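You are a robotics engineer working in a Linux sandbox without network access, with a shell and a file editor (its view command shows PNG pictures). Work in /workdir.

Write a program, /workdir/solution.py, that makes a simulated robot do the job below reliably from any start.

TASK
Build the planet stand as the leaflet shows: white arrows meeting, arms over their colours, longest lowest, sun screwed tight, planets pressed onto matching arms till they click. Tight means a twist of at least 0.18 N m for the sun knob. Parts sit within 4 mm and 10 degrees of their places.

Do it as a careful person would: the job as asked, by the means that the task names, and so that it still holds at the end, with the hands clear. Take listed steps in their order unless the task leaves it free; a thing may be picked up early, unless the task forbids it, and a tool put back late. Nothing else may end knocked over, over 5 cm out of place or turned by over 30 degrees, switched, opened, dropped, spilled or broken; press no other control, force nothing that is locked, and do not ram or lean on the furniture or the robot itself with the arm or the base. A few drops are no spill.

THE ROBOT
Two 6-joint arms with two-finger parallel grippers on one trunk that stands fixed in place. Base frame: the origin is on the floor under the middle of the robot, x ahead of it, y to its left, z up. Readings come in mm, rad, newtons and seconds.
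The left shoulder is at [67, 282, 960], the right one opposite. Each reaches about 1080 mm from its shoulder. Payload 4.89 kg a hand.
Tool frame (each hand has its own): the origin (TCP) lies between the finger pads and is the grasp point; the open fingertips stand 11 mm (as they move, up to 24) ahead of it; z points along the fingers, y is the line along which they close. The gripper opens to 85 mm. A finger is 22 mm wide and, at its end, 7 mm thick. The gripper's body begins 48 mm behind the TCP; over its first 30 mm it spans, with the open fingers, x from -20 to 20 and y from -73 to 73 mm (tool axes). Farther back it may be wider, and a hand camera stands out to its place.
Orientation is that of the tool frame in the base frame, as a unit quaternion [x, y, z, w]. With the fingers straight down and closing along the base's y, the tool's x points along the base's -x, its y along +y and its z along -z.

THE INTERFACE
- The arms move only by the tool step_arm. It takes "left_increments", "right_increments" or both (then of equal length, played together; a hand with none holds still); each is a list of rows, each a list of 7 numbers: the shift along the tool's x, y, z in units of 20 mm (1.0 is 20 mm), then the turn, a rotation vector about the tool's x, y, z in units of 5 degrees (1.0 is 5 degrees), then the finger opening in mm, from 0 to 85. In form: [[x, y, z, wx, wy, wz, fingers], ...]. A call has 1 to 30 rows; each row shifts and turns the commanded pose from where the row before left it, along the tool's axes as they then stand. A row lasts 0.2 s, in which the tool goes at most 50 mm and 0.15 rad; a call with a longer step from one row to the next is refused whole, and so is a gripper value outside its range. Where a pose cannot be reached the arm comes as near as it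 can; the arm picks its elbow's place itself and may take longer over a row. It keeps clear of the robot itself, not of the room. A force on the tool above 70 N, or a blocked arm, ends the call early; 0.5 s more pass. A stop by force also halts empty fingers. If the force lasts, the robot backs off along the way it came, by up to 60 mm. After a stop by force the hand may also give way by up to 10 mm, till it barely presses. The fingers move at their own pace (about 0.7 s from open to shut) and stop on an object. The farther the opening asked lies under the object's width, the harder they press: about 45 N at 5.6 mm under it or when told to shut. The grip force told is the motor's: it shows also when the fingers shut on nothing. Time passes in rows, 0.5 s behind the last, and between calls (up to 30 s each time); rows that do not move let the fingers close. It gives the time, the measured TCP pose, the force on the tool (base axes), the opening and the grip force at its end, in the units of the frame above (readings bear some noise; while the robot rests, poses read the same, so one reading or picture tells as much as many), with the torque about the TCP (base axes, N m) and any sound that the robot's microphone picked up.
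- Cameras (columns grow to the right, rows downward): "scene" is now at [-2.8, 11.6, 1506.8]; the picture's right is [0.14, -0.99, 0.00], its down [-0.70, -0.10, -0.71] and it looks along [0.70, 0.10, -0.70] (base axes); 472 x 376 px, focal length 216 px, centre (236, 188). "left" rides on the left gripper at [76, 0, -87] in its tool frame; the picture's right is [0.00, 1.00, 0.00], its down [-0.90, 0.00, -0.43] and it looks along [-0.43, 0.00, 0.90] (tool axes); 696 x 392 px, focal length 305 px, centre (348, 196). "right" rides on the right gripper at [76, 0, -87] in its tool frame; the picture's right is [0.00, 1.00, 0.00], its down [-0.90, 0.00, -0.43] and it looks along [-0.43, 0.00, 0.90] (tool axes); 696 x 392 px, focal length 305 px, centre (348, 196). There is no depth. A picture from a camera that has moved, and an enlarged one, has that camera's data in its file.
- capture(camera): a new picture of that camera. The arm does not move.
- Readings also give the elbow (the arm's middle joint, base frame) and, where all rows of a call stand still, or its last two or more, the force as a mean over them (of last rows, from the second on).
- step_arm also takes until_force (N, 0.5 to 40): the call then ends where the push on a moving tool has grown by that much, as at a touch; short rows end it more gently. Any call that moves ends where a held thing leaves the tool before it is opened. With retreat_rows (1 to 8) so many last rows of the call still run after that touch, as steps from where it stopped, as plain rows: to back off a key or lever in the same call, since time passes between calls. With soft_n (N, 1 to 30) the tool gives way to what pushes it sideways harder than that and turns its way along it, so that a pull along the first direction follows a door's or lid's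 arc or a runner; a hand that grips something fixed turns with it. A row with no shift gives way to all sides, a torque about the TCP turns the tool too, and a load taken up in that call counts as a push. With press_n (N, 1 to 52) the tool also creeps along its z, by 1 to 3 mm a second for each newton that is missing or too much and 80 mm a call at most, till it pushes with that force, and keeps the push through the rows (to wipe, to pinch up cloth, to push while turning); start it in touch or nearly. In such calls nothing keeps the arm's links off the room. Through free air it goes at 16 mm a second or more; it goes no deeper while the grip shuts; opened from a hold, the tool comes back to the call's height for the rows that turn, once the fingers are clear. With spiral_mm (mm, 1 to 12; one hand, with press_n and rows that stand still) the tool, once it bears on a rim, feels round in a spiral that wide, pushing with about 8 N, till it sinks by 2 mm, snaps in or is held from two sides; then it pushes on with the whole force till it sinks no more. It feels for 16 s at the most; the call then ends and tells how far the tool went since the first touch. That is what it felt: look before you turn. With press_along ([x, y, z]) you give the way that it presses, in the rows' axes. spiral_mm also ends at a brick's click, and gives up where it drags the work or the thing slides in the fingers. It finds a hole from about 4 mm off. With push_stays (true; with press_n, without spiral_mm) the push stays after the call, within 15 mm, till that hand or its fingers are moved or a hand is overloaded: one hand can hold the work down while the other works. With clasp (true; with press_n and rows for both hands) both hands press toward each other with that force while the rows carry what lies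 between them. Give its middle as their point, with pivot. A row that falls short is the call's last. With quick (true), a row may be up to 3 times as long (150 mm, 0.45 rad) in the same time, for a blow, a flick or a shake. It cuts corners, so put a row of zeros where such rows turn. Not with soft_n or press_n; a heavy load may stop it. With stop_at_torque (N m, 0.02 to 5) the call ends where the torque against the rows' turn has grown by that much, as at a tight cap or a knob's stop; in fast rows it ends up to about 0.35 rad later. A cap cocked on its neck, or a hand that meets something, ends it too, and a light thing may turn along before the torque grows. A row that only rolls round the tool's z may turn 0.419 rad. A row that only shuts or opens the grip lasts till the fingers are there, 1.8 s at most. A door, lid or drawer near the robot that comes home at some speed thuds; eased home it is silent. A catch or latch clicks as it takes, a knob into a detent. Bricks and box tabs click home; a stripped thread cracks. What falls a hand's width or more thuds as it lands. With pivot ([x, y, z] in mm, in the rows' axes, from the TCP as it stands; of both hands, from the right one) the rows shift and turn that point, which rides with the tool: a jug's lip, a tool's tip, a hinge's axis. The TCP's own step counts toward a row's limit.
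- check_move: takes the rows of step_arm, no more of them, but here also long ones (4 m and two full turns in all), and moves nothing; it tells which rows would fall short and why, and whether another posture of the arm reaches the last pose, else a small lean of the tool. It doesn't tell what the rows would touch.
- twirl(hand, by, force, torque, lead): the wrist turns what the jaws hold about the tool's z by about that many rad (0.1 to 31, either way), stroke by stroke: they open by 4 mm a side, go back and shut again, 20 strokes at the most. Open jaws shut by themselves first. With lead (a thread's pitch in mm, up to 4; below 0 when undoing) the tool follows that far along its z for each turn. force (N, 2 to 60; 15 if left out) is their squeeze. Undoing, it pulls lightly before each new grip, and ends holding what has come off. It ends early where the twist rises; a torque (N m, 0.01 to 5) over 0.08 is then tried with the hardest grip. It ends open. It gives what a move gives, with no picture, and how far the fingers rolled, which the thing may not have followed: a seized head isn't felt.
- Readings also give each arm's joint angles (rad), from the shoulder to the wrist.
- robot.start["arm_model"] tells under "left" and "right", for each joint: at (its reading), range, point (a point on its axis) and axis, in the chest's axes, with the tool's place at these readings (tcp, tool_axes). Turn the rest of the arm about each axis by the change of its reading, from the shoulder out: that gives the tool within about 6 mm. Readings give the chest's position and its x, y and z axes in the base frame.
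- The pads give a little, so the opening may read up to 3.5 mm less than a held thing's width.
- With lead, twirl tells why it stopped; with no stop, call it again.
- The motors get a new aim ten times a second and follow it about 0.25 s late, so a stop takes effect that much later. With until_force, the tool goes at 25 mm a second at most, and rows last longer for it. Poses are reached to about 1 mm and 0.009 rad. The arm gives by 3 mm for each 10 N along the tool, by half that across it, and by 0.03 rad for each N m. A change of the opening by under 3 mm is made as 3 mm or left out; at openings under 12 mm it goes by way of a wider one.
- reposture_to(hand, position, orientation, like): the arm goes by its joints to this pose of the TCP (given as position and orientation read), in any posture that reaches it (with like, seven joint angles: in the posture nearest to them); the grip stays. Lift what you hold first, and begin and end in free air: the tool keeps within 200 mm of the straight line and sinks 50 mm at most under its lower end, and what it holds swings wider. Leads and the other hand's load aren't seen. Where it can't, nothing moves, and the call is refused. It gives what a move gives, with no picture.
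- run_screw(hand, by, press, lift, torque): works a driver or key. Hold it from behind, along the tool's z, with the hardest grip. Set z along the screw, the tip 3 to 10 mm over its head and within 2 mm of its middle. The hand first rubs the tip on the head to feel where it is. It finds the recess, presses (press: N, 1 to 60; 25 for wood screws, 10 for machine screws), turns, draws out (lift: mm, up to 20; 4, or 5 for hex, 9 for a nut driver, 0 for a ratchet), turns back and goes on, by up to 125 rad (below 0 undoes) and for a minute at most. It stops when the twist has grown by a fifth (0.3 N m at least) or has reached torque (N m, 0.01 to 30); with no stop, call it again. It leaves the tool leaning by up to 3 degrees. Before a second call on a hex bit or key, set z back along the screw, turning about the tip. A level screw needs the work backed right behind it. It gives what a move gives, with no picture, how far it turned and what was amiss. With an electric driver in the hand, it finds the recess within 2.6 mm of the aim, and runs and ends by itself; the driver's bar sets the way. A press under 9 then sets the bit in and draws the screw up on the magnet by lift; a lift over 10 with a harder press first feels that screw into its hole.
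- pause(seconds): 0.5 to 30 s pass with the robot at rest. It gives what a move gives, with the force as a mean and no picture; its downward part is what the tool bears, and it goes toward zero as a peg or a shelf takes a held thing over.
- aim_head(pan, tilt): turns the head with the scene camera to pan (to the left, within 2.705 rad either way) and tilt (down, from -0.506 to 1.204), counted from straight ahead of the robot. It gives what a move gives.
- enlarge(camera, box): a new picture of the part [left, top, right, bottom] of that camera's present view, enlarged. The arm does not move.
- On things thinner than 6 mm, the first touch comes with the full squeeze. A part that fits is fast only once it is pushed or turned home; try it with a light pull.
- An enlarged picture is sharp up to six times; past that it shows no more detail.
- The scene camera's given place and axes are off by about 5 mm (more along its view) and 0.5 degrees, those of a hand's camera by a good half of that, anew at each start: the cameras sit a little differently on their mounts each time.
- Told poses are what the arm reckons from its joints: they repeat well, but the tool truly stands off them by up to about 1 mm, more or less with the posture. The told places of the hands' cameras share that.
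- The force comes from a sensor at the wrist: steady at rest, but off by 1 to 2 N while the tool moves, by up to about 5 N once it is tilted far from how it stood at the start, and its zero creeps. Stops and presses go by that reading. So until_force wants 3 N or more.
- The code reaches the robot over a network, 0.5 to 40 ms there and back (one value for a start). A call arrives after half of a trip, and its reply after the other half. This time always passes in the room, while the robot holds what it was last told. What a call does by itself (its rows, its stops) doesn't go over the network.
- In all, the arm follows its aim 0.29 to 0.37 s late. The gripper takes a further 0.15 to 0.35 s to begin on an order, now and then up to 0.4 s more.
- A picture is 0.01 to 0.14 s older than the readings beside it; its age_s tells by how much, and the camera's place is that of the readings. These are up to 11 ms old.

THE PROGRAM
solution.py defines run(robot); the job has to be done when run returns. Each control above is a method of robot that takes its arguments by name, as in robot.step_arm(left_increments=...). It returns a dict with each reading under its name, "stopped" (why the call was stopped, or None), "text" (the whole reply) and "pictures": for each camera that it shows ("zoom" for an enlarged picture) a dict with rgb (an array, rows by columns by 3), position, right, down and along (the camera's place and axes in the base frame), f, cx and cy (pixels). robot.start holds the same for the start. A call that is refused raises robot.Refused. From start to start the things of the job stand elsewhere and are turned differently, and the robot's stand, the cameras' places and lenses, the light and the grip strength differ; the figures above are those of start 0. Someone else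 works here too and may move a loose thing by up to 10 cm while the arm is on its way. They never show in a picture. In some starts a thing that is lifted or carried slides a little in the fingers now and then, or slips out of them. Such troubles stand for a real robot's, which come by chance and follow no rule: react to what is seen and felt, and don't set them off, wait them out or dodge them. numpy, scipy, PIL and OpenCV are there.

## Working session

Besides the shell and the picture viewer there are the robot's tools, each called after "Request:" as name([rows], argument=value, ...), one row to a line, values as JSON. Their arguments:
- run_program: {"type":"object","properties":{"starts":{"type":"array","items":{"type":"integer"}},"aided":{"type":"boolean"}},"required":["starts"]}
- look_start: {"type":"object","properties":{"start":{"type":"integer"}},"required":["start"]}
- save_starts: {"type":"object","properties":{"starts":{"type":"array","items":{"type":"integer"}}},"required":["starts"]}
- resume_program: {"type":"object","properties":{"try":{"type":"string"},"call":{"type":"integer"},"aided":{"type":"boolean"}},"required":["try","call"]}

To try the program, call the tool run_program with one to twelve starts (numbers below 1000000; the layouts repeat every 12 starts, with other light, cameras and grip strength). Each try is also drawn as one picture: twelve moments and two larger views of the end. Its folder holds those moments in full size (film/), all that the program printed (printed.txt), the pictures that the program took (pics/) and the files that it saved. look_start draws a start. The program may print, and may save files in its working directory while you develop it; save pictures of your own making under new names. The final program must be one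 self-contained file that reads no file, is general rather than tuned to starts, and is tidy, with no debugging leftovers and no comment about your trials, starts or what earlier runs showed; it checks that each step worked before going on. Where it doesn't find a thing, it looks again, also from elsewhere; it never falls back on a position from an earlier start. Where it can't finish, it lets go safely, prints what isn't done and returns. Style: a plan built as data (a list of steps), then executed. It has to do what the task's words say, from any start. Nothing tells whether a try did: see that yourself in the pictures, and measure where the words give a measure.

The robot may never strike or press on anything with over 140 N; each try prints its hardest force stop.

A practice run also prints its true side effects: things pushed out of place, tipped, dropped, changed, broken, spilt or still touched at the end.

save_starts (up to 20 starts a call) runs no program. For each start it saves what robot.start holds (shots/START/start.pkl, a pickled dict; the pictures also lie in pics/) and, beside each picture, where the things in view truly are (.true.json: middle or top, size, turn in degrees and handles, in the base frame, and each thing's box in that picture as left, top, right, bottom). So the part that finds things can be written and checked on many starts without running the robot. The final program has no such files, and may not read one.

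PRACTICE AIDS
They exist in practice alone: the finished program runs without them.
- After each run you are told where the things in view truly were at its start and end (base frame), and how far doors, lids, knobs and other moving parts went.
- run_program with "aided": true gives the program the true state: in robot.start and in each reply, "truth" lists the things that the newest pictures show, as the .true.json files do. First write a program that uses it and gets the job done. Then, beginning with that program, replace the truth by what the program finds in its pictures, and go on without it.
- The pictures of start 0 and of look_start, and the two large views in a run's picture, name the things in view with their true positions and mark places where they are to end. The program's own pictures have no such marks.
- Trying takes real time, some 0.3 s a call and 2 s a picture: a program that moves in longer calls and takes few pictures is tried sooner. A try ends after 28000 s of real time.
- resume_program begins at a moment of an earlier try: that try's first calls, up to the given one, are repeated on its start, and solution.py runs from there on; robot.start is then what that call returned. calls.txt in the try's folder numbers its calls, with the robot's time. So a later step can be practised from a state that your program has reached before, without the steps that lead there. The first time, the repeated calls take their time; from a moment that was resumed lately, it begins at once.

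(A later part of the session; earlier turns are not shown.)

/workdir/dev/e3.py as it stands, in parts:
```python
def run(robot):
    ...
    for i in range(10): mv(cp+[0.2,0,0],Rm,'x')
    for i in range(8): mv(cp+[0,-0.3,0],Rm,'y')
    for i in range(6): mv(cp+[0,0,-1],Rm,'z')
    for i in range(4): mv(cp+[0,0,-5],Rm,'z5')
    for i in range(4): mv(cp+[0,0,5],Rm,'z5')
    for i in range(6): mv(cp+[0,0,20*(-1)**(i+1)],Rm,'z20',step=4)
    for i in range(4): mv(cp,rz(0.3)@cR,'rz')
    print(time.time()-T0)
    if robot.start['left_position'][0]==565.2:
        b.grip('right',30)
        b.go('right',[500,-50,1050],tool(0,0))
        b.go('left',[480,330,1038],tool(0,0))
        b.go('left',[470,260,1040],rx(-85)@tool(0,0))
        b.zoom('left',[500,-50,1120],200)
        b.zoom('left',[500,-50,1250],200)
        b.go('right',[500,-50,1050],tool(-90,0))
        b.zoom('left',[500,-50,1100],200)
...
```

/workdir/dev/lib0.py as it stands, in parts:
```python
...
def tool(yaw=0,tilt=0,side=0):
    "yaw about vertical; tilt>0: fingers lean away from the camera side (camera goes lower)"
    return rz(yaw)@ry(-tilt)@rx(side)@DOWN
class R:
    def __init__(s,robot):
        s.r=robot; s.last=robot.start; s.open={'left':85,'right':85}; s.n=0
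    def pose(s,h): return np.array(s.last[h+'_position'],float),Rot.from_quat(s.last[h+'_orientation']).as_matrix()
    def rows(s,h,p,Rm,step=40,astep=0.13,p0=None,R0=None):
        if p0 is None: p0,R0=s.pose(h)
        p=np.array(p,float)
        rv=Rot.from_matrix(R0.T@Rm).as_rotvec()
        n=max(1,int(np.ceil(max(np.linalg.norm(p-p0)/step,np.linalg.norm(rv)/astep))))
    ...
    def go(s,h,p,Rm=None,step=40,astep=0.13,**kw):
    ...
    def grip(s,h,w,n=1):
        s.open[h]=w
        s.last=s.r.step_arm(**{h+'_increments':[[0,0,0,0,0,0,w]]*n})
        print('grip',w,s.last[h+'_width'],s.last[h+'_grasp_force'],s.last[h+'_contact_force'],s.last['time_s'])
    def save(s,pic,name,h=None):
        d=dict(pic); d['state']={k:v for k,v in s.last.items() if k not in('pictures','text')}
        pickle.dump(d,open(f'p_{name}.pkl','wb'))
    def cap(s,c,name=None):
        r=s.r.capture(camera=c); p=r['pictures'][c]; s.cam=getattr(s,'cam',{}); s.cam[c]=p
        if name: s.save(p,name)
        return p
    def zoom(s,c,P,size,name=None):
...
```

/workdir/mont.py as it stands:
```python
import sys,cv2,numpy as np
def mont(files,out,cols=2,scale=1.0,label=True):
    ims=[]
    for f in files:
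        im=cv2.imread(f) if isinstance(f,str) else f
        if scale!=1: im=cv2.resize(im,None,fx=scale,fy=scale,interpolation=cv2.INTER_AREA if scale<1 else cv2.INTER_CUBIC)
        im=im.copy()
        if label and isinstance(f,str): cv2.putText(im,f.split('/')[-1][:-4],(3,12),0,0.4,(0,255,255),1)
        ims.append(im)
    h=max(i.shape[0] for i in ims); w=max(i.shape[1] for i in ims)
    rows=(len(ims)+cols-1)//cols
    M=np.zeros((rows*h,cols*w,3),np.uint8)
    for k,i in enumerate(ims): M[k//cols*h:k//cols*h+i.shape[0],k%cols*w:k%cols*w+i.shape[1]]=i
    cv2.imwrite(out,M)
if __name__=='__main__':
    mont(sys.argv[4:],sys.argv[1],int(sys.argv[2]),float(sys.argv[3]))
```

Request:
run_program(starts=[0,1,2,3])

```text
start 0: the program ran to its end; ended at 62 s after 60 calls; force stops 0; side effects: none; picture: runs/007_start0/film.png
truly, at the start (base frame, mm): zodiac dial middle [861.0, 295.0, 755.0], turned -8.0 degrees; blue planet arm middle [768.0, -117.0, 764.0], turned 91.0 degrees; brass spacer middle [699.0, -225.0, 754.0], turned 130.0 degrees; orange planet arm middle [882.0, -161.0, 764.0], turned -94.0 degrees; brass spacer middle [993.0, -338.0, 745.0], turned 138.0 degrees; red planet arm middle [661.0, 45.0, 764.0], turned 169.0 degrees; brass spacer middle [926.0, -294.0, 754.0], turned 18.0 degrees; green planet arm middle [690.0, 205.0, 764.0], turned 96.0 degrees; brass spacer middle [698.0, -90.0, 754.0], turned 161.0 degrees; grey planet arm middle [938.0, -114.0, 764.0], turned -75.0 degrees; brass spacer middle [773.0, -249.0, 754.0], turned 114.0 degrees; blue planet middle [681.0, 424.0, 765.0], turned -90.0 degrees; orange planet middle [893.0, 531.0, 757.0], turned 67.0 degrees; green planet middle [862.0, 493.0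, 762.0], turned 3.0 degrees; grey planet middle [893.0, 423.0, 760.0], turned -149.0 degrees; sun knob middle [686.0, 335.0, 768.0], turned 95.0 degrees
truly, at the end (base frame, mm): zodiac dial middle [861.0, 295.0, 755.0], turned -8.0 degrees; blue planet arm middle [768.0, -117.0, 764.0], turned 91.0 degrees; brass spacer middle [699.0, -225.0, 754.0], turned 130.0 degrees; orange planet arm middle [882.0, -161.0, 764.0], turned -94.0 degrees; brass spacer middle [993.0, -338.0, 745.0], turned 138.0 degrees; red planet arm middle [661.0, 45.0, 764.0], turned 169.0 degrees; brass spacer middle [926.0, -294.0, 754.0], turned 18.0 degrees; green planet arm middle [690.0, 205.0, 764.0], turned 96.0 degrees; brass spacer middle [698.0, -90.0, 754.0], turned 161.0 degrees; grey planet arm middle [938.0, -114.0, 764.0], turned -75.0 degrees; brass spacer middle [773.0, -249.0, 754.0], turned 114.0 degrees; sun knob middle [686.0, 335.0, 768.0], turned 95.0 degrees
.152, 0.602, 0.0, 1.714, 2.831, 1.471, -0.169]
z5 [ 762.  -152.4  879. ] err [0.3 0.1 0.5] [ 0.11 -0.    0.06] [0.152, 0.609, 0.0, 1.716, 2.843, 1.471, -0.169]
z5 [ 762.  -152.4  874. ] err [0.1 0.1 0.1] [ 0.11 -0.    0.06] [0.152, 0.618, 0.0, 1.719, 2.852, 1.471, -0.169]
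z5 [ 762.  -152.4  879. ] err [0.1 0.1 0.7] [ 0.13 -0.11  0.06] [0.152, 0.609, 0.0, 1.716, 2.841, 1.471, -0.169]
z5 [ 762.  -152.4  884. ] err [ 0.1  0.2 -0.3] [ 0.11 -0.    0.06] [0.152, 0.604, 0.0, 1.714, 2.833, 1.471, -0.169]
z5 [ 762.  -152.4  889. ] err [ 0.1  0.2 -0.2] [ 0.14  0.   -0.04] [0.152, 0.595, 0.0, 1.71, 2.822, 1.471, -0.169]
z5 [ 762.  -152.4  894. ] err [0.2 0.1 0. ] [ 0.13 -0.11  0.06] [0.152, 0.586, 0.0, 1.709, 2.812, 1.471, -0.169]
z20 [ 762.  -152.4  874. ] err [ 0.5  0.2 -0.1] [ 0.11 -0.    0.06] [0.152, 0.62, 0.0, 1.717, 2.852, 1.471, -0.169]
z20 [ 762.  -152.4  894. ] err [ 0.6  0.2 -0.1] [ 0.13 -0.11  0.06] [0.152, 0.588, 0.0, 1.707, 2.812, 1.471, -0.169]
z20 [ 762.  -152.4  874. ] err [ 0.4 -0.3  0.2] [ 0.11 -0.    0.06] [0.152, 0.62, 0.0, 1.717, 2.852, 1.471, -0.171]
z20 [ 762.  -152.4  894. ] err [ 0.6 -0.1  0.5] [ 0.13 -0.11  0.06] [0.152, 0.586, 0.0, 1.707, 2.81, 1.471, -0.171]
z20 [ 762.  -152.4  874. ] err [ 0.3 -0.3 -0.4] [ 0.11 -0.    0.06] [0.152, 0.62, 0.0, 1.719, 2.854, 1.471, -0.171]
z20 [ 762.  -152.4  894. ] err [ 0.3 -0.1  0. ] [ 0.13 -0.11  0.06] [0.152, 0.586, 0.0, 1.709, 2.812, 1.471, -0.171]
rz [ 762.  -152.4  894. ] err [ 0.3 -0.1  0.2] [ 0.14 -0.03  0.14] [0.15, 0.586, 0.0, 1.709, 2.81, 1.466, -0.18]
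rz [ 762.  -152.4  894. ] err [ 0.3 -0.1  0.2] [ 0.14 -0.03 -0.16] [0.15, 0.586, 0.0, 1.709, 2.81, 1.466, -0.18]
rz [ 762.  -152.4  894. ] err [ 0.3 -0.2  0.2] [ 0.1  -0.03  0.11] [0.148, 0.586, 0.0, 1.709, 2.808, 1.461, -0.188]
rz [ 762.  -152.4  894. ] err [ 0.4 -0.2  0.3] [ 0.13 -0.03 -0.3 ] [0.148, 0.586, 0.0, 1.709, 2.808, 1.461, -0.188]
40.510223150253296
grip 30 30.4 0.1 [0.0, 0.7, 0.3] 46.3
go right [ 500  -50 1050] err [-1.  -1.4 -0.3] [-0.46 -0.11  0.46] F [0.2, -1.0, 0.6] w 30.4 stop None t 48.7 
go left [ 480  330 1038] err [-0.1  0.3 -0.2] [-0.11 -0.23  0.  ] F [0.2, -0.3, 0.3] w 85.1 stop None t 49.9 
go left [ 470  260 1040] err [ 0.4 -0.1 -0.1] [ 0.27  0.41 -0.06] F [-1.3, -3.4, 5.7] w 85.1 stop None t 53.0 
go right [ 500  -50 1050] err [ 0.1  0.2 -0.4] [ 0.08  0.24 -0.  ] F [-0.5, -0.4, -0.1] w 30.4 stop None t 56.3 
go right [ 500  -50 1050] err [ 0.   0.2 -0.1] [-0.   -0.16  0.  ] F [-0.1, -0.6, 0.1] w 30.4 stop None t 62.1

start 1: the program ran to its end; ended at 44 s after 46 calls; force stops 0; side effects: none; picture: runs/007_start1/film.png
truly, at the start (base frame, mm): zodiac dial middle [890.0, 280.0, 755.0], turned -65.0 degrees; blue planet arm middle [887.0, -384.0, 764.0], turned -86.0 degrees; brass spacer middle [676.0, -380.0, 754.0], turned -108.0 degrees; orange planet arm middle [792.0, -367.0, 764.0], turned -52.0 degrees; brass spacer middle [880.0, -224.0, 754.0], turned -90.0 degrees; red planet arm middle [825.0, -196.0, 764.0], turned -90.0 degrees; brass spacer middle [729.0, -254.0, 754.0], turned -7.0 degrees; green planet arm middle [685.0, -143.0, 764.0], turned -142.0 degrees; brass spacer middle [935.0, -275.0, 754.0], turned 170.0 degrees; grey planet arm middle [917.0, -112.0, 764.0], turned 18.0 degrees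; brass spacer middle [656.0, -266.0, 752.0], turned 69.0 degrees; blue planet middle [712.0, 176.0, 765.0], turned -17.0 degrees; orange planet middle [707.0, 314.0, 765.0], turned -170.0 degrees; red planet middle [683.0, 486.0, 752.0], turned 45.0 degrees; green planet middle [750.0, 490.0, 752.0], turned 91.0 degrees; grey planet middle [838.0, 417.0, 760.0], turned -76.0 degrees
truly, at the end (base frame, mm): zodiac dial middle [890.0, 280.0, 755.0], turned -65.0 degrees; blue planet arm middle [887.0, -384.0, 764.0], turned -86.0 degrees; orange planet arm middle [792.0, -367.0, 764.0], turned -52.0 degrees; brass spacer middle [880.0, -224.0, 754.0], turned -90.0 degrees; red planet arm middle [825.0, -196.0, 764.0], turned -90.0 degrees; green planet arm middle [685.0, -143.0, 764.0], turned -142.0 degrees; brass spacer middle [935.0, -275.0, 754.0], turned 170.0 degrees; grey planet arm middle [917.0, -112.0, 764.0], turned 18.0 degrees; blue planet middle [712.0, 176.0, 765.0], turned -17.0 degrees; orange planet middle [707.0, 314.0, 765.0], turned -170.0 degrees; red planet middle [683.0, 486.0, 752.0], turned 45.0 degrees; green planet middle [750.0, 490.0, 752.0], turned 91.0 degrees; grey planet middle [838.0, 417.0, 760.0], turned -76.0 degrees; sun knob middle [740.0, 245.0, 768.0], turned 93.0 degrees; planet stand board middle [820.0, 35.0, 747.0], turned -90.0 degrees; planet stand base middle [860.0, 35.0, 824.0], turned -90.0 degrees
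.3  0.2  0. ] [ 0.12  0.14 -0.06] [0.152, 0.581, 0.0, 1.707, 2.801, 1.471, -0.168]
z [ 762.  -152.4  896. ] err [-0.3  0.2  0. ] [ 0.12  0.14 -0.06] [0.152, 0.583, 0.0, 1.707, 2.803, 1.471, -0.168]
z [ 762.  -152.4  895. ] err [-0.3  0.3 -0.2] [ 0.12  0.14 -0.06] [0.152, 0.585, 0.0, 1.707, 2.805, 1.471, -0.168]
z [ 762.  -152.4  894. ] err [ 0.5  0.2 -0.1] [ 0.12  0.14 -0.06] [0.152, 0.588, 0.0, 1.705, 2.805, 1.471, -0.168]
z5 [ 762.  -152.4  889. ] err [0.5 0.2 0.3] [ 0.12  0.14 -0.06] [0.152, 0.595, 0.0, 1.707, 2.815, 1.471, -0.168]
z5 [ 762.  -152.4  884. ] err [0.7 0.1 0.3] [ 0.12  0.14 -0.06] [0.152, 0.602, 0.0, 1.71, 2.826, 1.471, -0.168]
z5 [ 762.  -152.4  879. ] err [0.4 0.4 0.1] [ 0.12  0.14 -0.06] [0.152, 0.611, 0.0, 1.714, 2.838, 1.471, -0.168]
z5 [ 762.  -152.4  874. ] err [0.3 0.2 0. ] [ 0.12  0.14 -0.06] [0.152, 0.62, 0.0, 1.716, 2.848, 1.471, -0.168]
z5 [ 762.  -152.4  879. ] err [0.4 0.2 0.3] [ 0.12  0.14 -0.06] [0.152, 0.611, 0.0, 1.714, 2.838, 1.471, -0.168]
z5 [ 762.  -152.4  884. ] err [0.3 0.1 0.3] [ 0.12  0.14 -0.06] [0.152, 0.602, 0.0, 1.71, 2.826, 1.471, -0.168]
z5 [ 762.  -152.4  889. ] err [0.4 0.2 0.6] [ 0.12  0.14 -0.06] [0.152, 0.593, 0.0, 1.709, 2.815, 1.471, -0.168]
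z5 [ 762.  -152.4  894. ] err [0.3 0.1 0.1] [ 0.12  0.14 -0.06] [0.152, 0.586, 0.0, 1.707, 2.806, 1.471, -0.168]
z20 [ 762.  -152.4  874. ] err [ 0.2  0.2 -0.2] [ 0.12  0.14 -0.06] [0.152, 0.62, 0.0, 1.717, 2.85, 1.471, -0.168]
z20 [ 762.  -152.4  894. ] err [ 0.1  0.3 -0.1] [ 0.12  0.14 -0.06] [0.152, 0.586, 0.0, 1.707, 2.806, 1.471, -0.168]
z20 [ 762.  -152.4  874. ] err [-0.1  0.2 -0.4] [ 0.12  0.14 -0.06] [0.152, 0.62, 0.0, 1.717, 2.85, 1.471, -0.168]
z20 [ 762.  -152.4  894. ] err [ 0.2  0.2 -0.3] [ 0.12  0.14 -0.06] [0.152, 0.586, 0.0, 1.707, 2.806, 1.471, -0.168]
z20 [ 762.  -152.4  874. ] err [-0.   0.3 -0.6] [ 0.12  0.14 -0.06] [0.152, 0.62, 0.0, 1.717, 2.85, 1.471, -0.168]
z20 [ 762.  -152.4  894. ] err [-0.   0.1  0.2] [ 0.12  0.14 -0.06] [0.152, 0.586, 0.0, 1.707, 2.806, 1.471, -0.168]
rz [ 762.  -152.4  894. ] err [-0.   0.   0.1] [0.11 0.11 0.13] [0.15, 0.586, 0.0, 1.707, 2.806, 1.466, -0.176]
rz [ 762.  -152.4  894. ] err [-0.   0.   0.2] [ 0.11  0.11 -0.17] [0.15, 0.586, 0.0, 1.707, 2.806, 1.466, -0.176]
rz [ 762.  -152.4  894. ] err [-0.  -0.1  0.1] [0.09 0.19 0.02] [0.148, 0.586, 0.0, 1.707, 2.805, 1.461, -0.187]
rz [ 762.  -152.4  894. ] err [-0.   0.   0.2] [ 0.09  0.19 -0.28] [0.148, 0.586, 0.0, 1.707, 2.805, 1.461, -0.187]
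40.863585472106934

start 2: the program ran to its end; ended at 48 s after 46 calls; force stops 0; side effects: none; picture: runs/007_start2/film.png
truly, at the start (base frame, mm): zodiac dial middle [871.0, 211.0, 755.0], turned 171.0 degrees; blue planet arm middle [703.0, -44.0, 764.0], turned 64.0 degrees; brass spacer middle [722.0, -352.0, 754.0], turned -3.0 degrees; orange planet arm middle [882.0, -262.0, 764.0], turned -94.0 degrees; brass spacer middle [914.0, -401.0, 754.0], turned -135.0 degrees; red planet arm middle [793.0, -245.0, 764.0], turned 118.0 degrees; brass spacer middle [668.0, -371.0, 754.0], turned -173.0 degrees; green planet arm middle [672.0, -254.0, 764.0], turned -106.0 degrees; brass spacer middle [824.0, -443.0, 750.0], turned 108.0 degrees; grey planet arm middle [944.0, -230.0, 764.0], turned -92.0 degrees; brass spacer middle [834.0, -345.0, 754.0], turned 155.0 degrees; blue planet middle [731.0, 427.0, 754.0], turned 111.0 degrees; orange planet middle [874.0, 415.0, 757.0], turned 62.0 degrees; red planet middle [730.0, 328.0, 761.0], turned 14.0 degrees; green planet middle [669.0, 294.0, 763.0], turned 106.0 degrees; grey planet middle [703.0, 151.0, 760.0], turned 151.0 degrees
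truly, at the end (base frame, mm): zodiac dial middle [871.0, 211.0, 755.0], turned 171.0 degrees; blue planet arm middle [703.0, -44.0, 764.0], turned 64.0 degrees; brass spacer middle [722.0, -352.0, 754.0], turned -3.0 degrees; orange planet arm middle [882.0, -262.0, 764.0], turned -94.0 degrees; brass spacer middle [914.0, -401.0, 754.0], turned -135.0 degrees; red planet arm middle [793.0, -245.0, 764.0], turned 118.0 degrees; green planet arm middle [672.0, -254.0, 764.0], turned -106.0 degrees; grey planet arm middle [944.0, -230.0, 764.0], turned -92.0 degrees; brass spacer middle [834.0, -345.0, 754.0], turned 155.0 degrees; blue planet middle [731.0, 427.0, 754.0], turned 111.0 degrees; orange planet middle [874.0, 415.0, 757.0], turned 62.0 degrees; red planet middle [730.0, 328.0, 761.0], turned 14.0 degrees; green planet middle [669.0, 294.0, 763.0], turned 106.0 degrees; grey planet middle [703.0, 151.0, 760.0], turned 151.0 degrees; sun knob middle [940.0, 400.0, 766.0], turned 114.0 degrees; planet stand board middle [820.0, -15.0, 747.0], turned -90.0 degrees
1  0.3] [ 0.07 -0.12  0.28] [0.152, 0.583, 0.0, 1.705, 2.805, 1.47, -0.175]
z [ 762.  -152.4  896. ] err [ 0.8 -0.4  0.3] [ 0.07 -0.12  0.28] [0.152, 0.585, 0.0, 1.707, 2.806, 1.47, -0.175]
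z [ 762.  -152.4  895. ] err [ 0.7 -0.1  0. ] [ 0.07 -0.12  0.28] [0.152, 0.585, 0.0, 1.707, 2.808, 1.47, -0.175]
z [ 762.  -152.4  894. ] err [ 0.9 -0.2  0.2] [ 0.1  -0.11  0.17] [0.152, 0.586, 0.0, 1.707, 2.81, 1.47, -0.175]
z5 [ 762.  -152.4  889. ] err [ 0.6 -0.2  0.1] [ 0.1  -0.11  0.17] [0.152, 0.595, 0.0, 1.71, 2.82, 1.47, -0.175]
z5 [ 762.  -152.4  884. ] err [ 0.8 -0.2  0. ] [ 0.07 -0.12  0.28] [0.152, 0.604, 0.0, 1.712, 2.833, 1.47, -0.175]
z5 [ 762.  -152.4  879. ] err [ 0.8 -0.3  0.4] [ 0.07 -0.12  0.28] [0.152, 0.611, 0.0, 1.716, 2.843, 1.47, -0.175]
z5 [ 762.  -152.4  874. ] err [ 0.6 -0.3  0.4] [ 0.1  -0.11  0.17] [0.152, 0.62, 0.0, 1.717, 2.852, 1.47, -0.175]
z5 [ 762.  -152.4  879. ] err [ 0.8 -0.1  0.4] [ 0.07 -0.12  0.28] [0.152, 0.611, 0.0, 1.716, 2.843, 1.47, -0.175]
z5 [ 762.  -152.4  884. ] err [ 0.9 -0.3 -0.3] [ 0.1  -0.11  0.17] [0.152, 0.604, 0.0, 1.714, 2.833, 1.47, -0.175]
z5 [ 762.  -152.4  889. ] err [ 0.5 -0.4  0.1] [ 0.07 -0.12  0.28] [0.152, 0.595, 0.0, 1.71, 2.822, 1.47, -0.175]
z5 [ 762.  -152.4  894. ] err [ 0.5 -0.2  0.4] [ 0.07 -0.12  0.28] [0.152, 0.586, 0.0, 1.709, 2.812, 1.47, -0.175]
z20 [ 762.  -152.4  874. ] err [ 0.3 -0.5 -0.3] [ 0.07 -0.12  0.28] [0.152, 0.62, 0.0, 1.719, 2.854, 1.47, -0.175]
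z20 [ 762.  -152.4  894. ] err [ 0.6 -0.2  0. ] [ 0.07 -0.12  0.28] [0.152, 0.586, 0.0, 1.709, 2.812, 1.47, -0.175]
z20 [ 762.  -152.4  874. ] err [ 0.3 -0.3  0.1] [ 0.1  -0.11  0.17] [0.152, 0.62, 0.0, 1.719, 2.854, 1.47, -0.175]
z20 [ 762.  -152.4  894. ] err [ 0.2 -0.3  0.4] [ 0.07 -0.12  0.28] [0.152, 0.586, 0.0, 1.709, 2.812, 1.47, -0.175]
z20 [ 762.  -152.4  874. ] err [ 0.1 -0.2  0.1] [ 0.07 -0.12  0.28] [0.152, 0.618, 0.0, 1.719, 2.854, 1.47, -0.175]
z20 [ 762.  -152.4  894. ] err [ 0.1 -0.3  0.4] [ 0.07 -0.12  0.28] [0.152, 0.586, 0.0, 1.709, 2.812, 1.47, -0.175]
rz [ 762.  -152.4  894. ] err [-0.  -0.3  0.3] [ 0.07 -0.12 -0.02] [0.152, 0.586, 0.0, 1.709, 2.812, 1.47, -0.175]
rz [ 762.  -152.4  894. ] err [-0.  -0.4  0.3] [ 0.1  -0.14  0.05] [0.15, 0.586, 0.0, 1.71, 2.81, 1.464, -0.183]
rz [ 762.  -152.4  894. ] err [-0.  -0.4  0.3] [ 0.1  -0.14 -0.25] [0.15, 0.586, 0.0, 1.71, 2.81, 1.464, -0.183]
rz [ 762.  -152.4  894. ] err [ 0.1 -0.5  0.3] [ 0.16 -0.05  0.08] [0.148, 0.585, 0.0, 1.71, 2.81, 1.459, -0.192]
42.87510013580322

start 3: the program ran to its end; ended at 48 s after 46 calls; force stops 0; side effects: none; picture: runs/007_start3/film.png
truly, at the start (base frame, mm): zodiac dial middle [911.0, 283.0, 755.0], turned 81.0 degrees; blue planet arm middle [693.0, -126.0, 764.0], turned -163.0 degrees; orange planet arm middle [882.0, -212.0, 764.0], turned -94.0 degrees; brass spacer middle [801.0, -93.0, 754.0], turned -17.0 degrees; red planet arm middle [809.0, -242.0, 764.0], turned 89.0 degrees; brass spacer middle [718.0, -261.0, 754.0], turned -30.0 degrees; green planet arm middle [685.0, 78.0, 764.0], turned 128.0 degrees; brass spacer middle [673.0, -234.0, 754.0], turned 69.0 degrees; grey planet arm middle [932.0, -151.0,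 764.0], turned -96.0 degrees; brass spacer middle [654.0, -37.0, 751.0], turned 27.0 degrees; blue planet middle [691.0, 437.0, 765.0], turned 36.0 degrees; orange planet middle [962.0, 441.0, 765.0], turned 25.0 degrees; red planet middle [775.0, 529.0, 752.0], turned -108.0 degrees; green planet middle [600.0, 408.0, 752.0], turned -21.0 degrees; grey planet middle [862.0, 426.0, 760.0], turned 77.0 degrees; sun knob middle [756.0, 318.0, 768.0], turned -146.0 degrees
truly, at the end (base frame, mm): zodiac dial middle [911.0, 283.0, 755.0], turned 81.0 degrees; blue planet arm middle [693.0, -126.0, 764.0], turned -163.0 degrees; brass spacer middle [888.0, -357.0, 754.0], turned -113.0 degrees; orange planet arm middle [882.0, -212.0, 764.0], turned -94.0 degrees; brass spacer middle [801.0, -93.0, 754.0], turned -17.0 degrees; red planet arm middle [809.0, -242.0, 764.0], turned 89.0 degrees; green planet arm middle [685.0, 78.0, 764.0], turned 128.0 degrees; grey planet arm middle [932.0, -151.0, 764.0], turned -96.0 degrees; brass spacer middle [654.0, -37.0, 751.0], turned 27.0 degrees; blue planet middle [691.0, 437.0, 765.0], turned 36.0 degrees; orange planet middle [962.0, 441.0, 765.0], turned 25.0 degrees; red planet middle [775.0, 529.0, 752.0], turned -108.0 degrees; green planet middle [600.0, 408.0, 752.0], turned -21.0 degrees; grey planet middle [862.0, 426.0, 760.0], turned 77.0 degrees; sun knob middle [756.0, 318.0, 768.0], turned -146.0 degrees; planet stand board middle [820.0, 35.0, 747.0], turned -90.0 degrees
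r [ 0.6 -0.2  0.4] [ 0.1   0.25 -0.05] [0.152, 0.581, 0.0, 1.702, 2.796, 1.471, -0.171]
z [ 762.  -152.4  896. ] err [0.8 0.8 0.5] [ 0.1   0.25 -0.05] [0.154, 0.585, 0.0, 1.702, 2.798, 1.471, -0.169]
z [ 762.  -152.4  895. ] err [ 0.7 -0.4  0.4] [ 0.1   0.25 -0.05] [0.152, 0.585, 0.0, 1.703, 2.8, 1.471, -0.171]
z [ 762.  -152.4  894. ] err [0.6 0.9 0.3] [ 0.1   0.25 -0.05] [0.154, 0.586, 0.0, 1.703, 2.803, 1.471, -0.169]
z5 [ 762.  -152.4  889. ] err [0.8 0.8 0.2] [ 0.1   0.25 -0.05] [0.154, 0.595, 0.0, 1.707, 2.813, 1.471, -0.169]
z5 [ 762.  -152.4  884. ] err [0.5 0.  0. ] [ 0.1   0.25 -0.05] [0.152, 0.602, 0.0, 1.71, 2.824, 1.471, -0.171]
z5 [ 762.  -152.4  879. ] err [ 0.4 -0.1  0.7] [ 0.1   0.25 -0.05] [0.152, 0.609, 0.0, 1.712, 2.834, 1.471, -0.171]
z5 [ 762.  -152.4  874. ] err [0.4 0.2 0.5] [ 0.1   0.25 -0.05] [0.152, 0.618, 0.0, 1.716, 2.845, 1.471, -0.171]
z5 [ 762.  -152.4  879. ] err [0.3 0.1 0.5] [ 0.1   0.25 -0.05] [0.152, 0.609, 0.0, 1.712, 2.834, 1.471, -0.171]
z5 [ 762.  -152.4  884. ] err [0.3 0.2 0.2] [ 0.1   0.25 -0.05] [0.152, 0.602, 0.0, 1.71, 2.824, 1.471, -0.171]
z5 [ 762.  -152.4  889. ] err [0.4 0.  0.5] [ 0.1   0.25 -0.05] [0.152, 0.593, 0.0, 1.709, 2.813, 1.471, -0.171]
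z5 [ 762.  -152.4  894. ] err [0.3 0.4 0.4] [ 0.1   0.25 -0.05] [0.152, 0.586, 0.0, 1.705, 2.803, 1.471, -0.171]
z20 [ 762.  -152.4  874. ] err [0.2 0.2 0. ] [ 0.1   0.25 -0.05] [0.152, 0.618, 0.0, 1.716, 2.847, 1.471, -0.171]
z20 [ 762.  -152.4  894. ] err [0.2 0.2 0. ] [ 0.1   0.25 -0.05] [0.152, 0.586, 0.0, 1.705, 2.803, 1.471, -0.171]
z20 [ 762.  -152.4  874. ] err [0.3 0.4 0.3] [ 0.1   0.25 -0.05] [0.152, 0.618, 0.0, 1.716, 2.845, 1.471, -0.171]
z20 [ 762.  -152.4  894. ] err [-0.   0.   0.2] [ 0.1   0.25 -0.05] [0.152, 0.586, 0.0, 1.705, 2.805, 1.471, -0.171]
z20 [ 762.  -152.4  874. ] err [-0.   0.2 -0.1] [ 0.1   0.25 -0.05] [0.152, 0.62, 0.0, 1.716, 2.847, 1.471, -0.171]
z20 [ 762.  -152.4  894. ] err [-0.2  0.2  0. ] [ 0.1   0.25 -0.05] [0.152, 0.586, 0.0, 1.705, 2.803, 1.471, -0.171]
rz [ 762.  -152.4  894. ] err [-0.2  0.2 -0.1] [ 0.1   0.25 -0.35] [0.152, 0.586, 0.0, 1.705, 2.805, 1.471, -0.171]
rz [ 762.  -152.4  894. ] err [-0.2  0.1 -0.1] [ 0.06  0.22 -0.06] [0.15, 0.586, 0.0, 1.707, 2.803, 1.466, -0.18]
rz [ 762.  -152.4  894. ] err [-0.2  0.  -0.1] [0.06 0.19 0.12] [0.148, 0.586, 0.0, 1.707, 2.801, 1.461, -0.188]
rz [ 762.  -152.4  894. ] err [-0.2  0.1 -0.1] [ 0.06  0.19 -0.18] [0.148, 0.586, 0.0, 1.707, 2.801, 1.461, -0.188]
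43.189555168151855
```

```bash
cd /workdir; ls runs; cat runs/*7_start0/printed.txt | head -60; tail -qn1 runs/*_start[123]/printed.txt
```

```text
002_start1
003_start0
005_start0
006_start0
007_start0
007_start1
007_start2
007_start3
a [ 760. -150.  900.] err [-0.4  0.7  0.1] [0.09 0.11 0.07] [0.157, 0.574, 0.0, 1.707, 2.796, 1.475, -0.166]
still [ 760. -150.  900.] err [-0.2  0.4 -0.2] [ 0.11 -0.    0.06] [0.157, 0.576, 0.0, 1.709, 2.801, 1.475, -0.166]
still [ 760. -150.  900.] err [-0.2  0.4 -0.2] [ 0.11 -0.    0.06] [0.157, 0.576, 0.0, 1.709, 2.801, 1.475, -0.166]
still [ 760. -150.  900.] err [-0.2  0.4 -0.2] [ 0.11 -0.    0.06] [0.157, 0.576, 0.0, 1.709, 2.801, 1.475, -0.166]
x [ 760.2 -150.   900. ] err [ 0.6  0.4 -0.2] [ 0.11 -0.    0.06] [0.157, 0.578, 0.0, 1.705, 2.8, 1.475, -0.166]
x [ 760.4 -150.   900. ] err [ 0.4  0.4 -0.3] [ 0.11 -0.    0.06] [0.157, 0.578, 0.0, 1.705, 2.8, 1.475, -0.166]
x [ 760.6 -150.   900. ] err [ 0.2  0.4 -0.3] [ 0.11 -0.    0.06] [0.157, 0.578, 0.0, 1.705, 2.8, 1.475, -0.166]
x [ 760.8 -150.   900. ] err [-0.   0.4 -0.3] [ 0.11 -0.    0.06] [0.157, 0.578, 0.0, 1.705, 2.8, 1.475, -0.166]
x [ 761. -150.  900.] err [ 0.9 -0.4 -0.1] [ 0.11 -0.    0.06] [0.155, 0.578, 0.0, 1.703, 2.798, 1.473, -0.168]
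x [ 761.2 -150.   900. ] err [ 0.7 -0.4 -0.2] [ 0.11 -0.    0.06] [0.155, 0.578, 0.0, 1.703, 2.798, 1.473, -0.168]
x [ 761.4 -150.   900. ] err [ 0.5 -0.4 -0.2] [ 0.11 -0.    0.06] [0.155, 0.578, 0.0, 1.703, 2.798, 1.473, -0.168]
x [ 761.6 -150.   900. ] err [ 0.3 -0.4 -0.2] [ 0.11 -0.    0.06] [0.155, 0.578, 0.0, 1.703, 2.798, 1.473, -0.168]
x [ 761.8 -150.   900. ] err [ 0.1 -0.4 -0.2] [ 0.11 -0.    0.06] [0.155, 0.578, 0.0, 1.703, 2.798, 1.473, -0.168]
x [ 762. -150.  900.] err [ 1.  -0.2  0. ] [ 0.11 -0.    0.06] [0.155, 0.581, 0.0, 1.7, 2.796, 1.473, -0.168]
y [ 762.  -150.3  900. ] err [1.  0.1 0. ] [ 0.11 -0.    0.06] [0.155, 0.579, 0.0, 1.7, 2.796, 1.473, -0.168]
y [ 762.  -150.6  900. ] err [1.  0.4 0. ] [ 0.11 -0.    0.06] [0.155, 0.579, 0.0, 1.7, 2.796, 1.473, -0.168]
y [ 762.  -150.9  900. ] err [ 1.1 -0.5 -0.2] [ 0.03 -0.01 -0.07] [0.154, 0.579, 0.0, 1.702, 2.796, 1.473, -0.169]
y [ 762.  -151.2  900. ] err [ 1.  -0.1 -0.2] [ 0.11 -0.    0.06] [0.154, 0.579, 0.0, 1.702, 2.796, 1.473, -0.169]
y [ 762.  -151.5  900. ] err [ 1.1  0.2 -0.2] [ 0.11 -0.    0.06] [0.154, 0.579, 0.0, 1.702, 2.796, 1.473, -0.169]
y [ 762.  -151.8  900. ] err [ 0.1 -0.7 -0.1] [ 0.16 -0.1  -0.05] [0.152, 0.578, 0.0, 1.705, 2.798, 1.471, -0.169]
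y [ 762.  -152.1  900. ] err [ 0.1 -0.3 -0.1] [ 0.11 -0.    0.06] [0.152, 0.578, 0.0, 1.705, 2.798, 1.471, -0.169]
y [ 762.  -152.4  900. ] err [ 0.1  0.  -0.1] [ 0.11 -0.    0.06] [0.152, 0.578, 0.0, 1.705, 2.798, 1.471, -0.169]
z [ 762.  -152.4  899. ] err [0.1 0.  0.9] [ 0.11 -0.    0.06] [0.152, 0.578, 0.0, 1.705, 2.798, 1.471, -0.169]
z [ 762.  -152.4  898. ] err [ 0.2 -0.1  0.2] [ 0.11 -0.    0.06] [0.152, 0.579, 0.0, 1.705, 2.801, 1.471, -0.169]
z [ 762.  -152.4  897. ] err [0.1 0.2 0.2] [ 0.13 -0.11  0.06] [0.152, 0.581, 0.0, 1.707, 2.805, 1.471, -0.169]
z [ 762.  -152.4  896. ] err [0.2 0.1 0. ] [ 0.13 -0.11  0.06] [0.152, 0.583, 0.0, 1.707, 2.806, 1.471, -0.169]
z [ 762.  -152.4  895. ] err [-0.   0.2  0.1] [ 0.11 -0.    0.06] [0.152, 0.585, 0.0, 1.707, 2.808, 1.471, -0.169]
z [ 762.  -152.4  894. ] err [ 0.1  0.1 -0.2] [ 0.11 -0.    0.06] [0.152, 0.586, 0.0, 1.709, 2.81, 1.471, -0.169]
z5 [ 762.  -152.4  889. ] err [ 0.1 -1.  -0.3] [ 0.03 -0.01 -0.07] [0.15, 0.595, 0.0, 1.712, 2.822, 1.471, -0.171]
z5 [ 762.  -152.4  884. ] err [-0.1  0.   0.8] [ 0.11 -0.    0.06] [0.152, 0.602, 0.0, 1.714, 2.831, 1.471, -0.169]
z5 [ 762.  -152.4  879. ] err [0.3 0.1 0.5] [ 0.11 -0.    0.06] [0.152, 0.609, 0.0, 1.716, 2.843, 1.471, -0.169]
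z5 [ 762.  -152.4  874. ] err [0.1 0.1 0.1] [ 0.11 -0.    0.06] [0.152, 0.618, 0.0, 1.719, 2.852, 1.471, -0.169]
z5 [ 762.  -152.4  879. ] err [0.1 0.1 0.7] [ 0.13 -0.11  0.06] [0.152, 0.609, 0.0, 1.716, 2.841, 1.471, -0.169]
z5 [ 762.  -152.4  884. ] err [ 0.1  0.2 -0.3] [ 0.11 -0.    0.06] [0.152, 0.604, 0.0, 1.714, 2.833, 1.471, -0.169]
z5 [ 762.  -152.4  889. ] err [ 0.1  0.2 -0.2] [ 0.14  0.   -0.04] [0.152, 0.595, 0.0, 1.71, 2.822, 1.471, -0.169]
z5 [ 762.  -152.4  894. ] err [0.2 0.1 0. ] [ 0.13 -0.11  0.06] [0.152, 0.586, 0.0, 1.709, 2.812, 1.471, -0.169]
z20 [ 762.  -152.4  874. ] err [ 0.5  0.2 -0.1] [ 0.11 -0.    0.06] [0.152, 0.62, 0.0, 1.717, 2.852, 1.471, -0.169]
z20 [ 762.  -152.4  894. ] err [ 0.6  0.2 -0.1] [ 0.13 -0.11  0.06] [0.152, 0.588, 0.0, 1.707, 2.812, 1.471, -0.169]
z20 [ 762.  -152.4  874. ] err [ 0.4 -0.3  0.2] [ 0.11 -0.    0.06] [0.152, 0.62, 0.0, 1.717, 2.852, 1.471, -0.171]
z20 [ 762.  -152.4  894. ] err [ 0.6 -0.1  0.5] [ 0.13 -0.11  0.06] [0.152, 0.586, 0.0, 1.707, 2.81, 1.471, -0.171]
z20 [ 762.  -152.4  874. ] err [ 0.3 -0.3 -0.4] [ 0.11 -0.    0.06] [0.152, 0.62, 0.0, 1.719, 2.854, 1.471, -0.171]
z20 [ 762.  -152.4  894. ] err [ 0.3 -0.1  0. ] [ 0.13 -0.11  0.06] [0.152, 0.586, 0.0, 1.709, 2.812, 1.471, -0.171]
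rz [ 762.  -152.4  894. ] err [ 0.3 -0.1  0.2] [ 0.14 -0.03  0.14] [0.15, 0.586, 0.0, 1.709, 2.81, 1.466, -0.18]
rz [ 762.  -152.4  894. ] err [ 0.3 -0.1  0.2] [ 0.14 -0.03 -0.16] [0.15, 0.586, 0.0, 1.709, 2.81, 1.466, -0.18]
rz [ 762.  -152.4  894. ] err [ 0.3 -0.2  0.2] [ 0.1  -0.03  0.11] [0.148, 0.586, 0.0, 1.709, 2.808, 1.461, -0.188]
rz [ 762.  -152.4  894. ] err [ 0.4 -0.2  0.3] [ 0.13 -0.03 -0.3 ] [0.148, 0.586, 0.0, 1.709, 2.808, 1.461, -0.188]
40.510223150253296
grip 30 30.4 0.1 [0.0, 0.7, 0.3] 46.3
go right [ 500  -50 1050] err [-1.  -1.4 -0.3] [-0.46 -0.11  0.46] F [0.2, -1.0, 0.6] w 30.4 stop None t 48.7 
go left [ 480  330 1038] err [-0.1  0.3 -0.2] [-0.11 -0.23  0.  ] F [0.2, -0.3, 0.3] w 85.1 stop None t 49.9 
go left [ 470  260 1040] err [ 0.4 -0.1 -0.1] [ 0.27  0.41 -0.06] F [-1.3, -3.4, 5.7] w 85.1 stop None t 53.0 
go right [ 500  -50 1050] err [ 0.1  0.2 -0.4] [ 0.08  0.24 -0.  ] F [-0.5, -0.4, -0.1] w 30.4 stop None t 56.3 
go right [ 500  -50 1050] err [ 0.   0.2 -0.1] [-0.   -0.16  0.  ] F [-0.1, -0.6, 0.1] w 30.4 stop None t 62.1 
40.863585472106934
42.87510013580322
43.189555168151855
```

```bash
cd /workdir; cat > dev/pic.py <<'EOF'
import json,cv2,numpy as np
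def load(f):
    f=f.rsplit('.',1)[0] if f.endswith(('.png','.json')) else f
    d=json.load(open(f+'.json')); d={k:(np.array(v) if isinstance(v,list) else v) for k,v in d.items()}
    d['rgb']=cv2.imread(f+'.png')[:,:,::-1].copy(); return d
def proj(p,P):
    d=np.asarray(P,float)-p['position']; z=d@p['along']
    return np.stack([p['cx']+p['f']*(d@p['right'])/z,p['cy']+p['f']*(d@p['down'])/z],-1)
EOF
python3 - <<'EOF'
import sys; sys.path.insert(0,'dev')
from pic import *
from mont import mont
import glob
fs=sorted(glob.glob('runs/007_start0/pics/*zoom.png')); out=[]
for i,f in enumerate(fs):
    p=load(f); im=cv2.convertScaleAbs(p['rgb'][:,:,::-1],alpha=2.0); S=1.3
    im=cv2.resize(im,None,fx=S,fy=S)
    for x in range(-100,101,20):
        a=proj(p,[[500-x,-50,1020],[500-x,-50,1400]])*S; cv2.line(im,tuple(map(int,a[0])),tuple(map(int,a[1])),(0,255,0),1)
        a=proj(p,[500-x,-50,1035 if i!=1 else 1200])*S; cv2.putText(im,str(x),tuple(map(int,a)),0,0.4,(0,0,255),1)
    for z in range(-20,350,20):
        a=proj(p,[[400,-50,1050+z],[600,-50,1050+z]])*S; cv2.line(im,tuple(map(int,a[0])),tuple(map(int,a[1])),(0,255,0),1)
        a=proj(p,[580,-50,1050+z])*S; cv2.putText(im,str(-z),tuple(map(int,a)),0,0.4,(0,0,255),1)
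    out.append(im); print(p['position'])
mont(out,'v/a.png',2)
EOF
```

```text
[ 394.7  346.  1048.8]
[ 394.6  346.1 1048.9]
[ 394.5  346.3 1049.1]
[ 394.5  346.3 1049.1]
```

View /workdir/v/a.png

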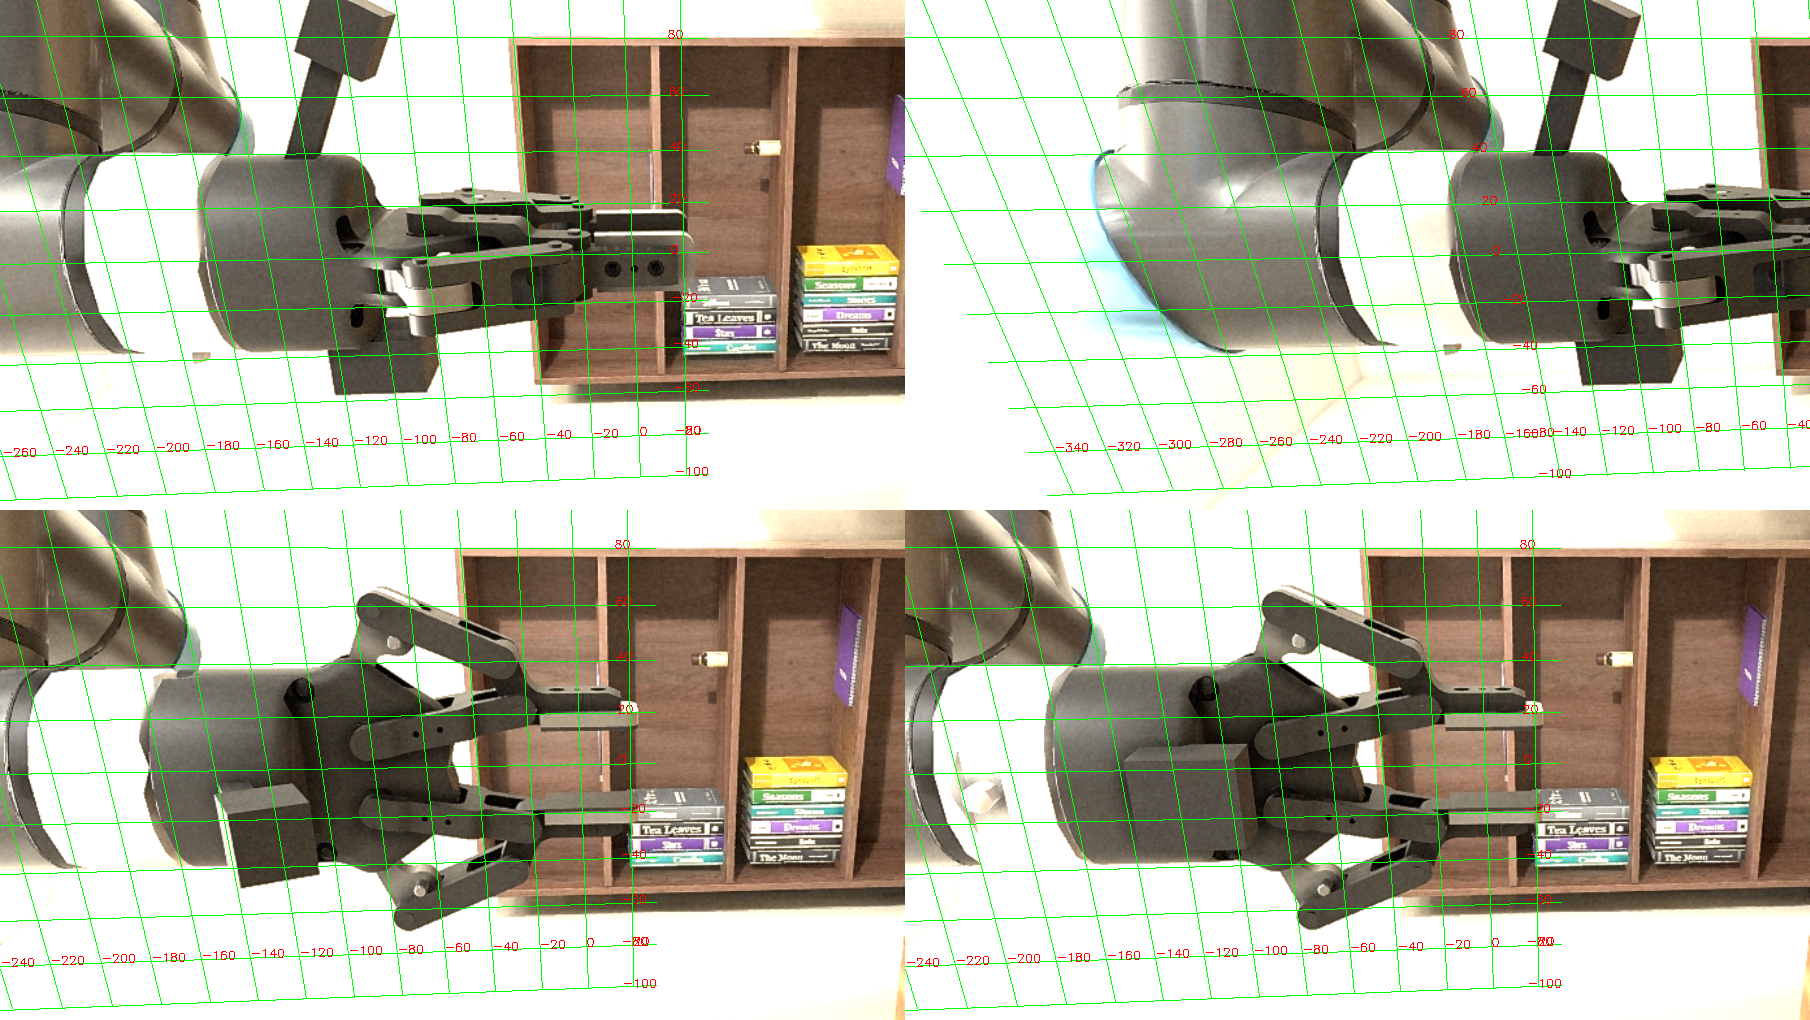

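```bash
cd /workdir; sed -i 's/^class R:/LOG=open("log.txt","w")\ndef print(*a):\n    LOG.write(" ".join(map(str,a))+"\\n"); LOG.flush()\nclass R:/' dev/lib0.py; cat > dev/e4.py <<'EOF'
import json
def run(robot):
    b=R(robot)
    T={}
    def note(r):
        t=r.get('truth')
        if isinstance(t,dict): t=t.get('things',t)
        for x in t or []:
            T[(x['name'],tuple(x['centre']))]=x
    note(robot.start)
    def Z(h,P,size,name):
        p=b.camof(h); d=np.array(P)-p[0]; z=d@p[3]
        u=348+304.8*(d@p[1])/z; v=196+304.8*(d@p[2])/z
        hh=max(size/2*304.8/z,392/12); hw=hh*696/392
        u=np.clip(u,hw,696-hw); v=np.clip(v,hh,392-hh)
        r=robot.enlarge(camera=h,box=[int(u-hw),int(v-hh),int(u+hw),int(v+hh)]); note(r)
        b.save(r['pictures']['zoom'],name)
    def camof(h):
        p,Rm=b.pose(h)
        return p+Rm@[76,0,-87],Rm@[0,1,0],Rm@[-0.903,0,-0.43],Rm@[-0.43,0,0.903]
    b.camof=camof
    b.go('left',[400,440,1100],tool(0,0)); b.go('right',[400,-440,1100],tool(0,0))
    b.last=robot.aim_head(pan=0.05,tilt=0.72); 
    p=b.cap('scene','scene')
    for i,y in enumerate((420,60,-300)):
        q=b.zoom('scene',[830,y,750],400,f'scene{i}')
    r=robot.capture(camera='scene'); note(r)
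    dial=[x for x in T.values() if x['name']=='zodiac dial'][0]; D=np.array(dial['centre'])
    for h,s in(('right',-1),('left',1)):
        b.go(h,[720,s*260,980],tool(0,0)); b.grip(h,85)
        note(robot.capture(camera=h))
        p,Rm=b.pose(h)
        Z(h,p+Rm@[0,0,0],70,h+'_fing')
        Z(h,p+Rm@[0,42,0],40,h+'_fingp'); Z(h,p+Rm@[0,-42,0],40,h+'_fingm')
        b.go(h,[700,60,980],tool(0,0)); note(robot.capture(camera=h))
        B=np.array([x for x in T.values() if x['name']=='planet stand base'][0]['centre'])
        A=np.array([B[0]-90,B[1],769])
        for k,(yaw,tilt,side) in enumerate([(0,0,0),(-90,0,20),(-140,-20,10),(0,25,0),(90,0,-20),(140,-20,-10)]):
            if abs(yaw-b.__dict__.get('yaw',0))>100:
                b.go(h,b.pose(h)[0],tool((yaw+b.yaw)/2,0))
            b.yaw=yaw
            Rm=tool(yaw,tilt,side); d=Rm@np.array([-0.55,0,0.835])
            cam=A-d*260; tcp=cam-Rm@[76,0,-87]
            if tcp[2]<950: cam=cam+d/d[2]*(950-tcp[2]); tcp=cam-Rm@[76,0,-87]
            b.go(h,tcp,Rm); b.grip(h,85)
            Z(h,A,40,f'{h}_arrow{k}')
            if k in(0,3,5): Z(h,[B[0],B[1],888],40,f'{h}_post{k}')
            if k in(0,): Z(h,[B[0],B[1],769],220,f'{h}_base{k}')
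        b.go(h,[700,60,980],tool(70,0)); b.go(h,[700,s*260,980],tool(0,0)); b.yaw=0
        things=[x for x in T.values() if x['centre'][0]<900 and (('arm' in x['name'] or 'spacer' in x['name'])==(h=='right')) and 'stand' not in x['name']]
        sp=sorted([x for x in things if 'spacer' in x['name']],key=lambda x:-x['tilt'])
        things=[x for x in things if 'spacer' not in x['name']][:4 if h=='left' else 2]+sp[:2]
        for i,x in enumerate(things):
            P=np.array(x['centre']); size=max(x['size'])*(1.15 if max(x['size'])>60 else 1.4)
            for k,tilt in enumerate((15,-15)):
                Rm=tool(0,tilt); d=Rm@np.array([-0.43,0,0.903])
                far=abs(P[1]-B[1])>190 or P[0]<720
                cam=P-d*(230 if far else 300); tcp=cam-Rm@[76,0,-87]
                if k==0: b.go(h,[*b.pose(h)[0][:2],960]); b.go(h,[*tcp[:2],960],Rm)
                b.go(h,tcp,Rm); b.grip(h,85)
                Z(h,P,size,f"{x['name'].replace(' ','_')}{i}_{k}")
                print('obj',i,x)
        b.go(h,[*b.pose(h)[0][:2],980]); b.go(h,[400,s*440,1100],tool(0,0))
    json.dump(list(T.values()),open('truth.json','w'))
EOF
cat dev/lib0.py dev/e4.py > solution.py
```

```text
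(no output)
```

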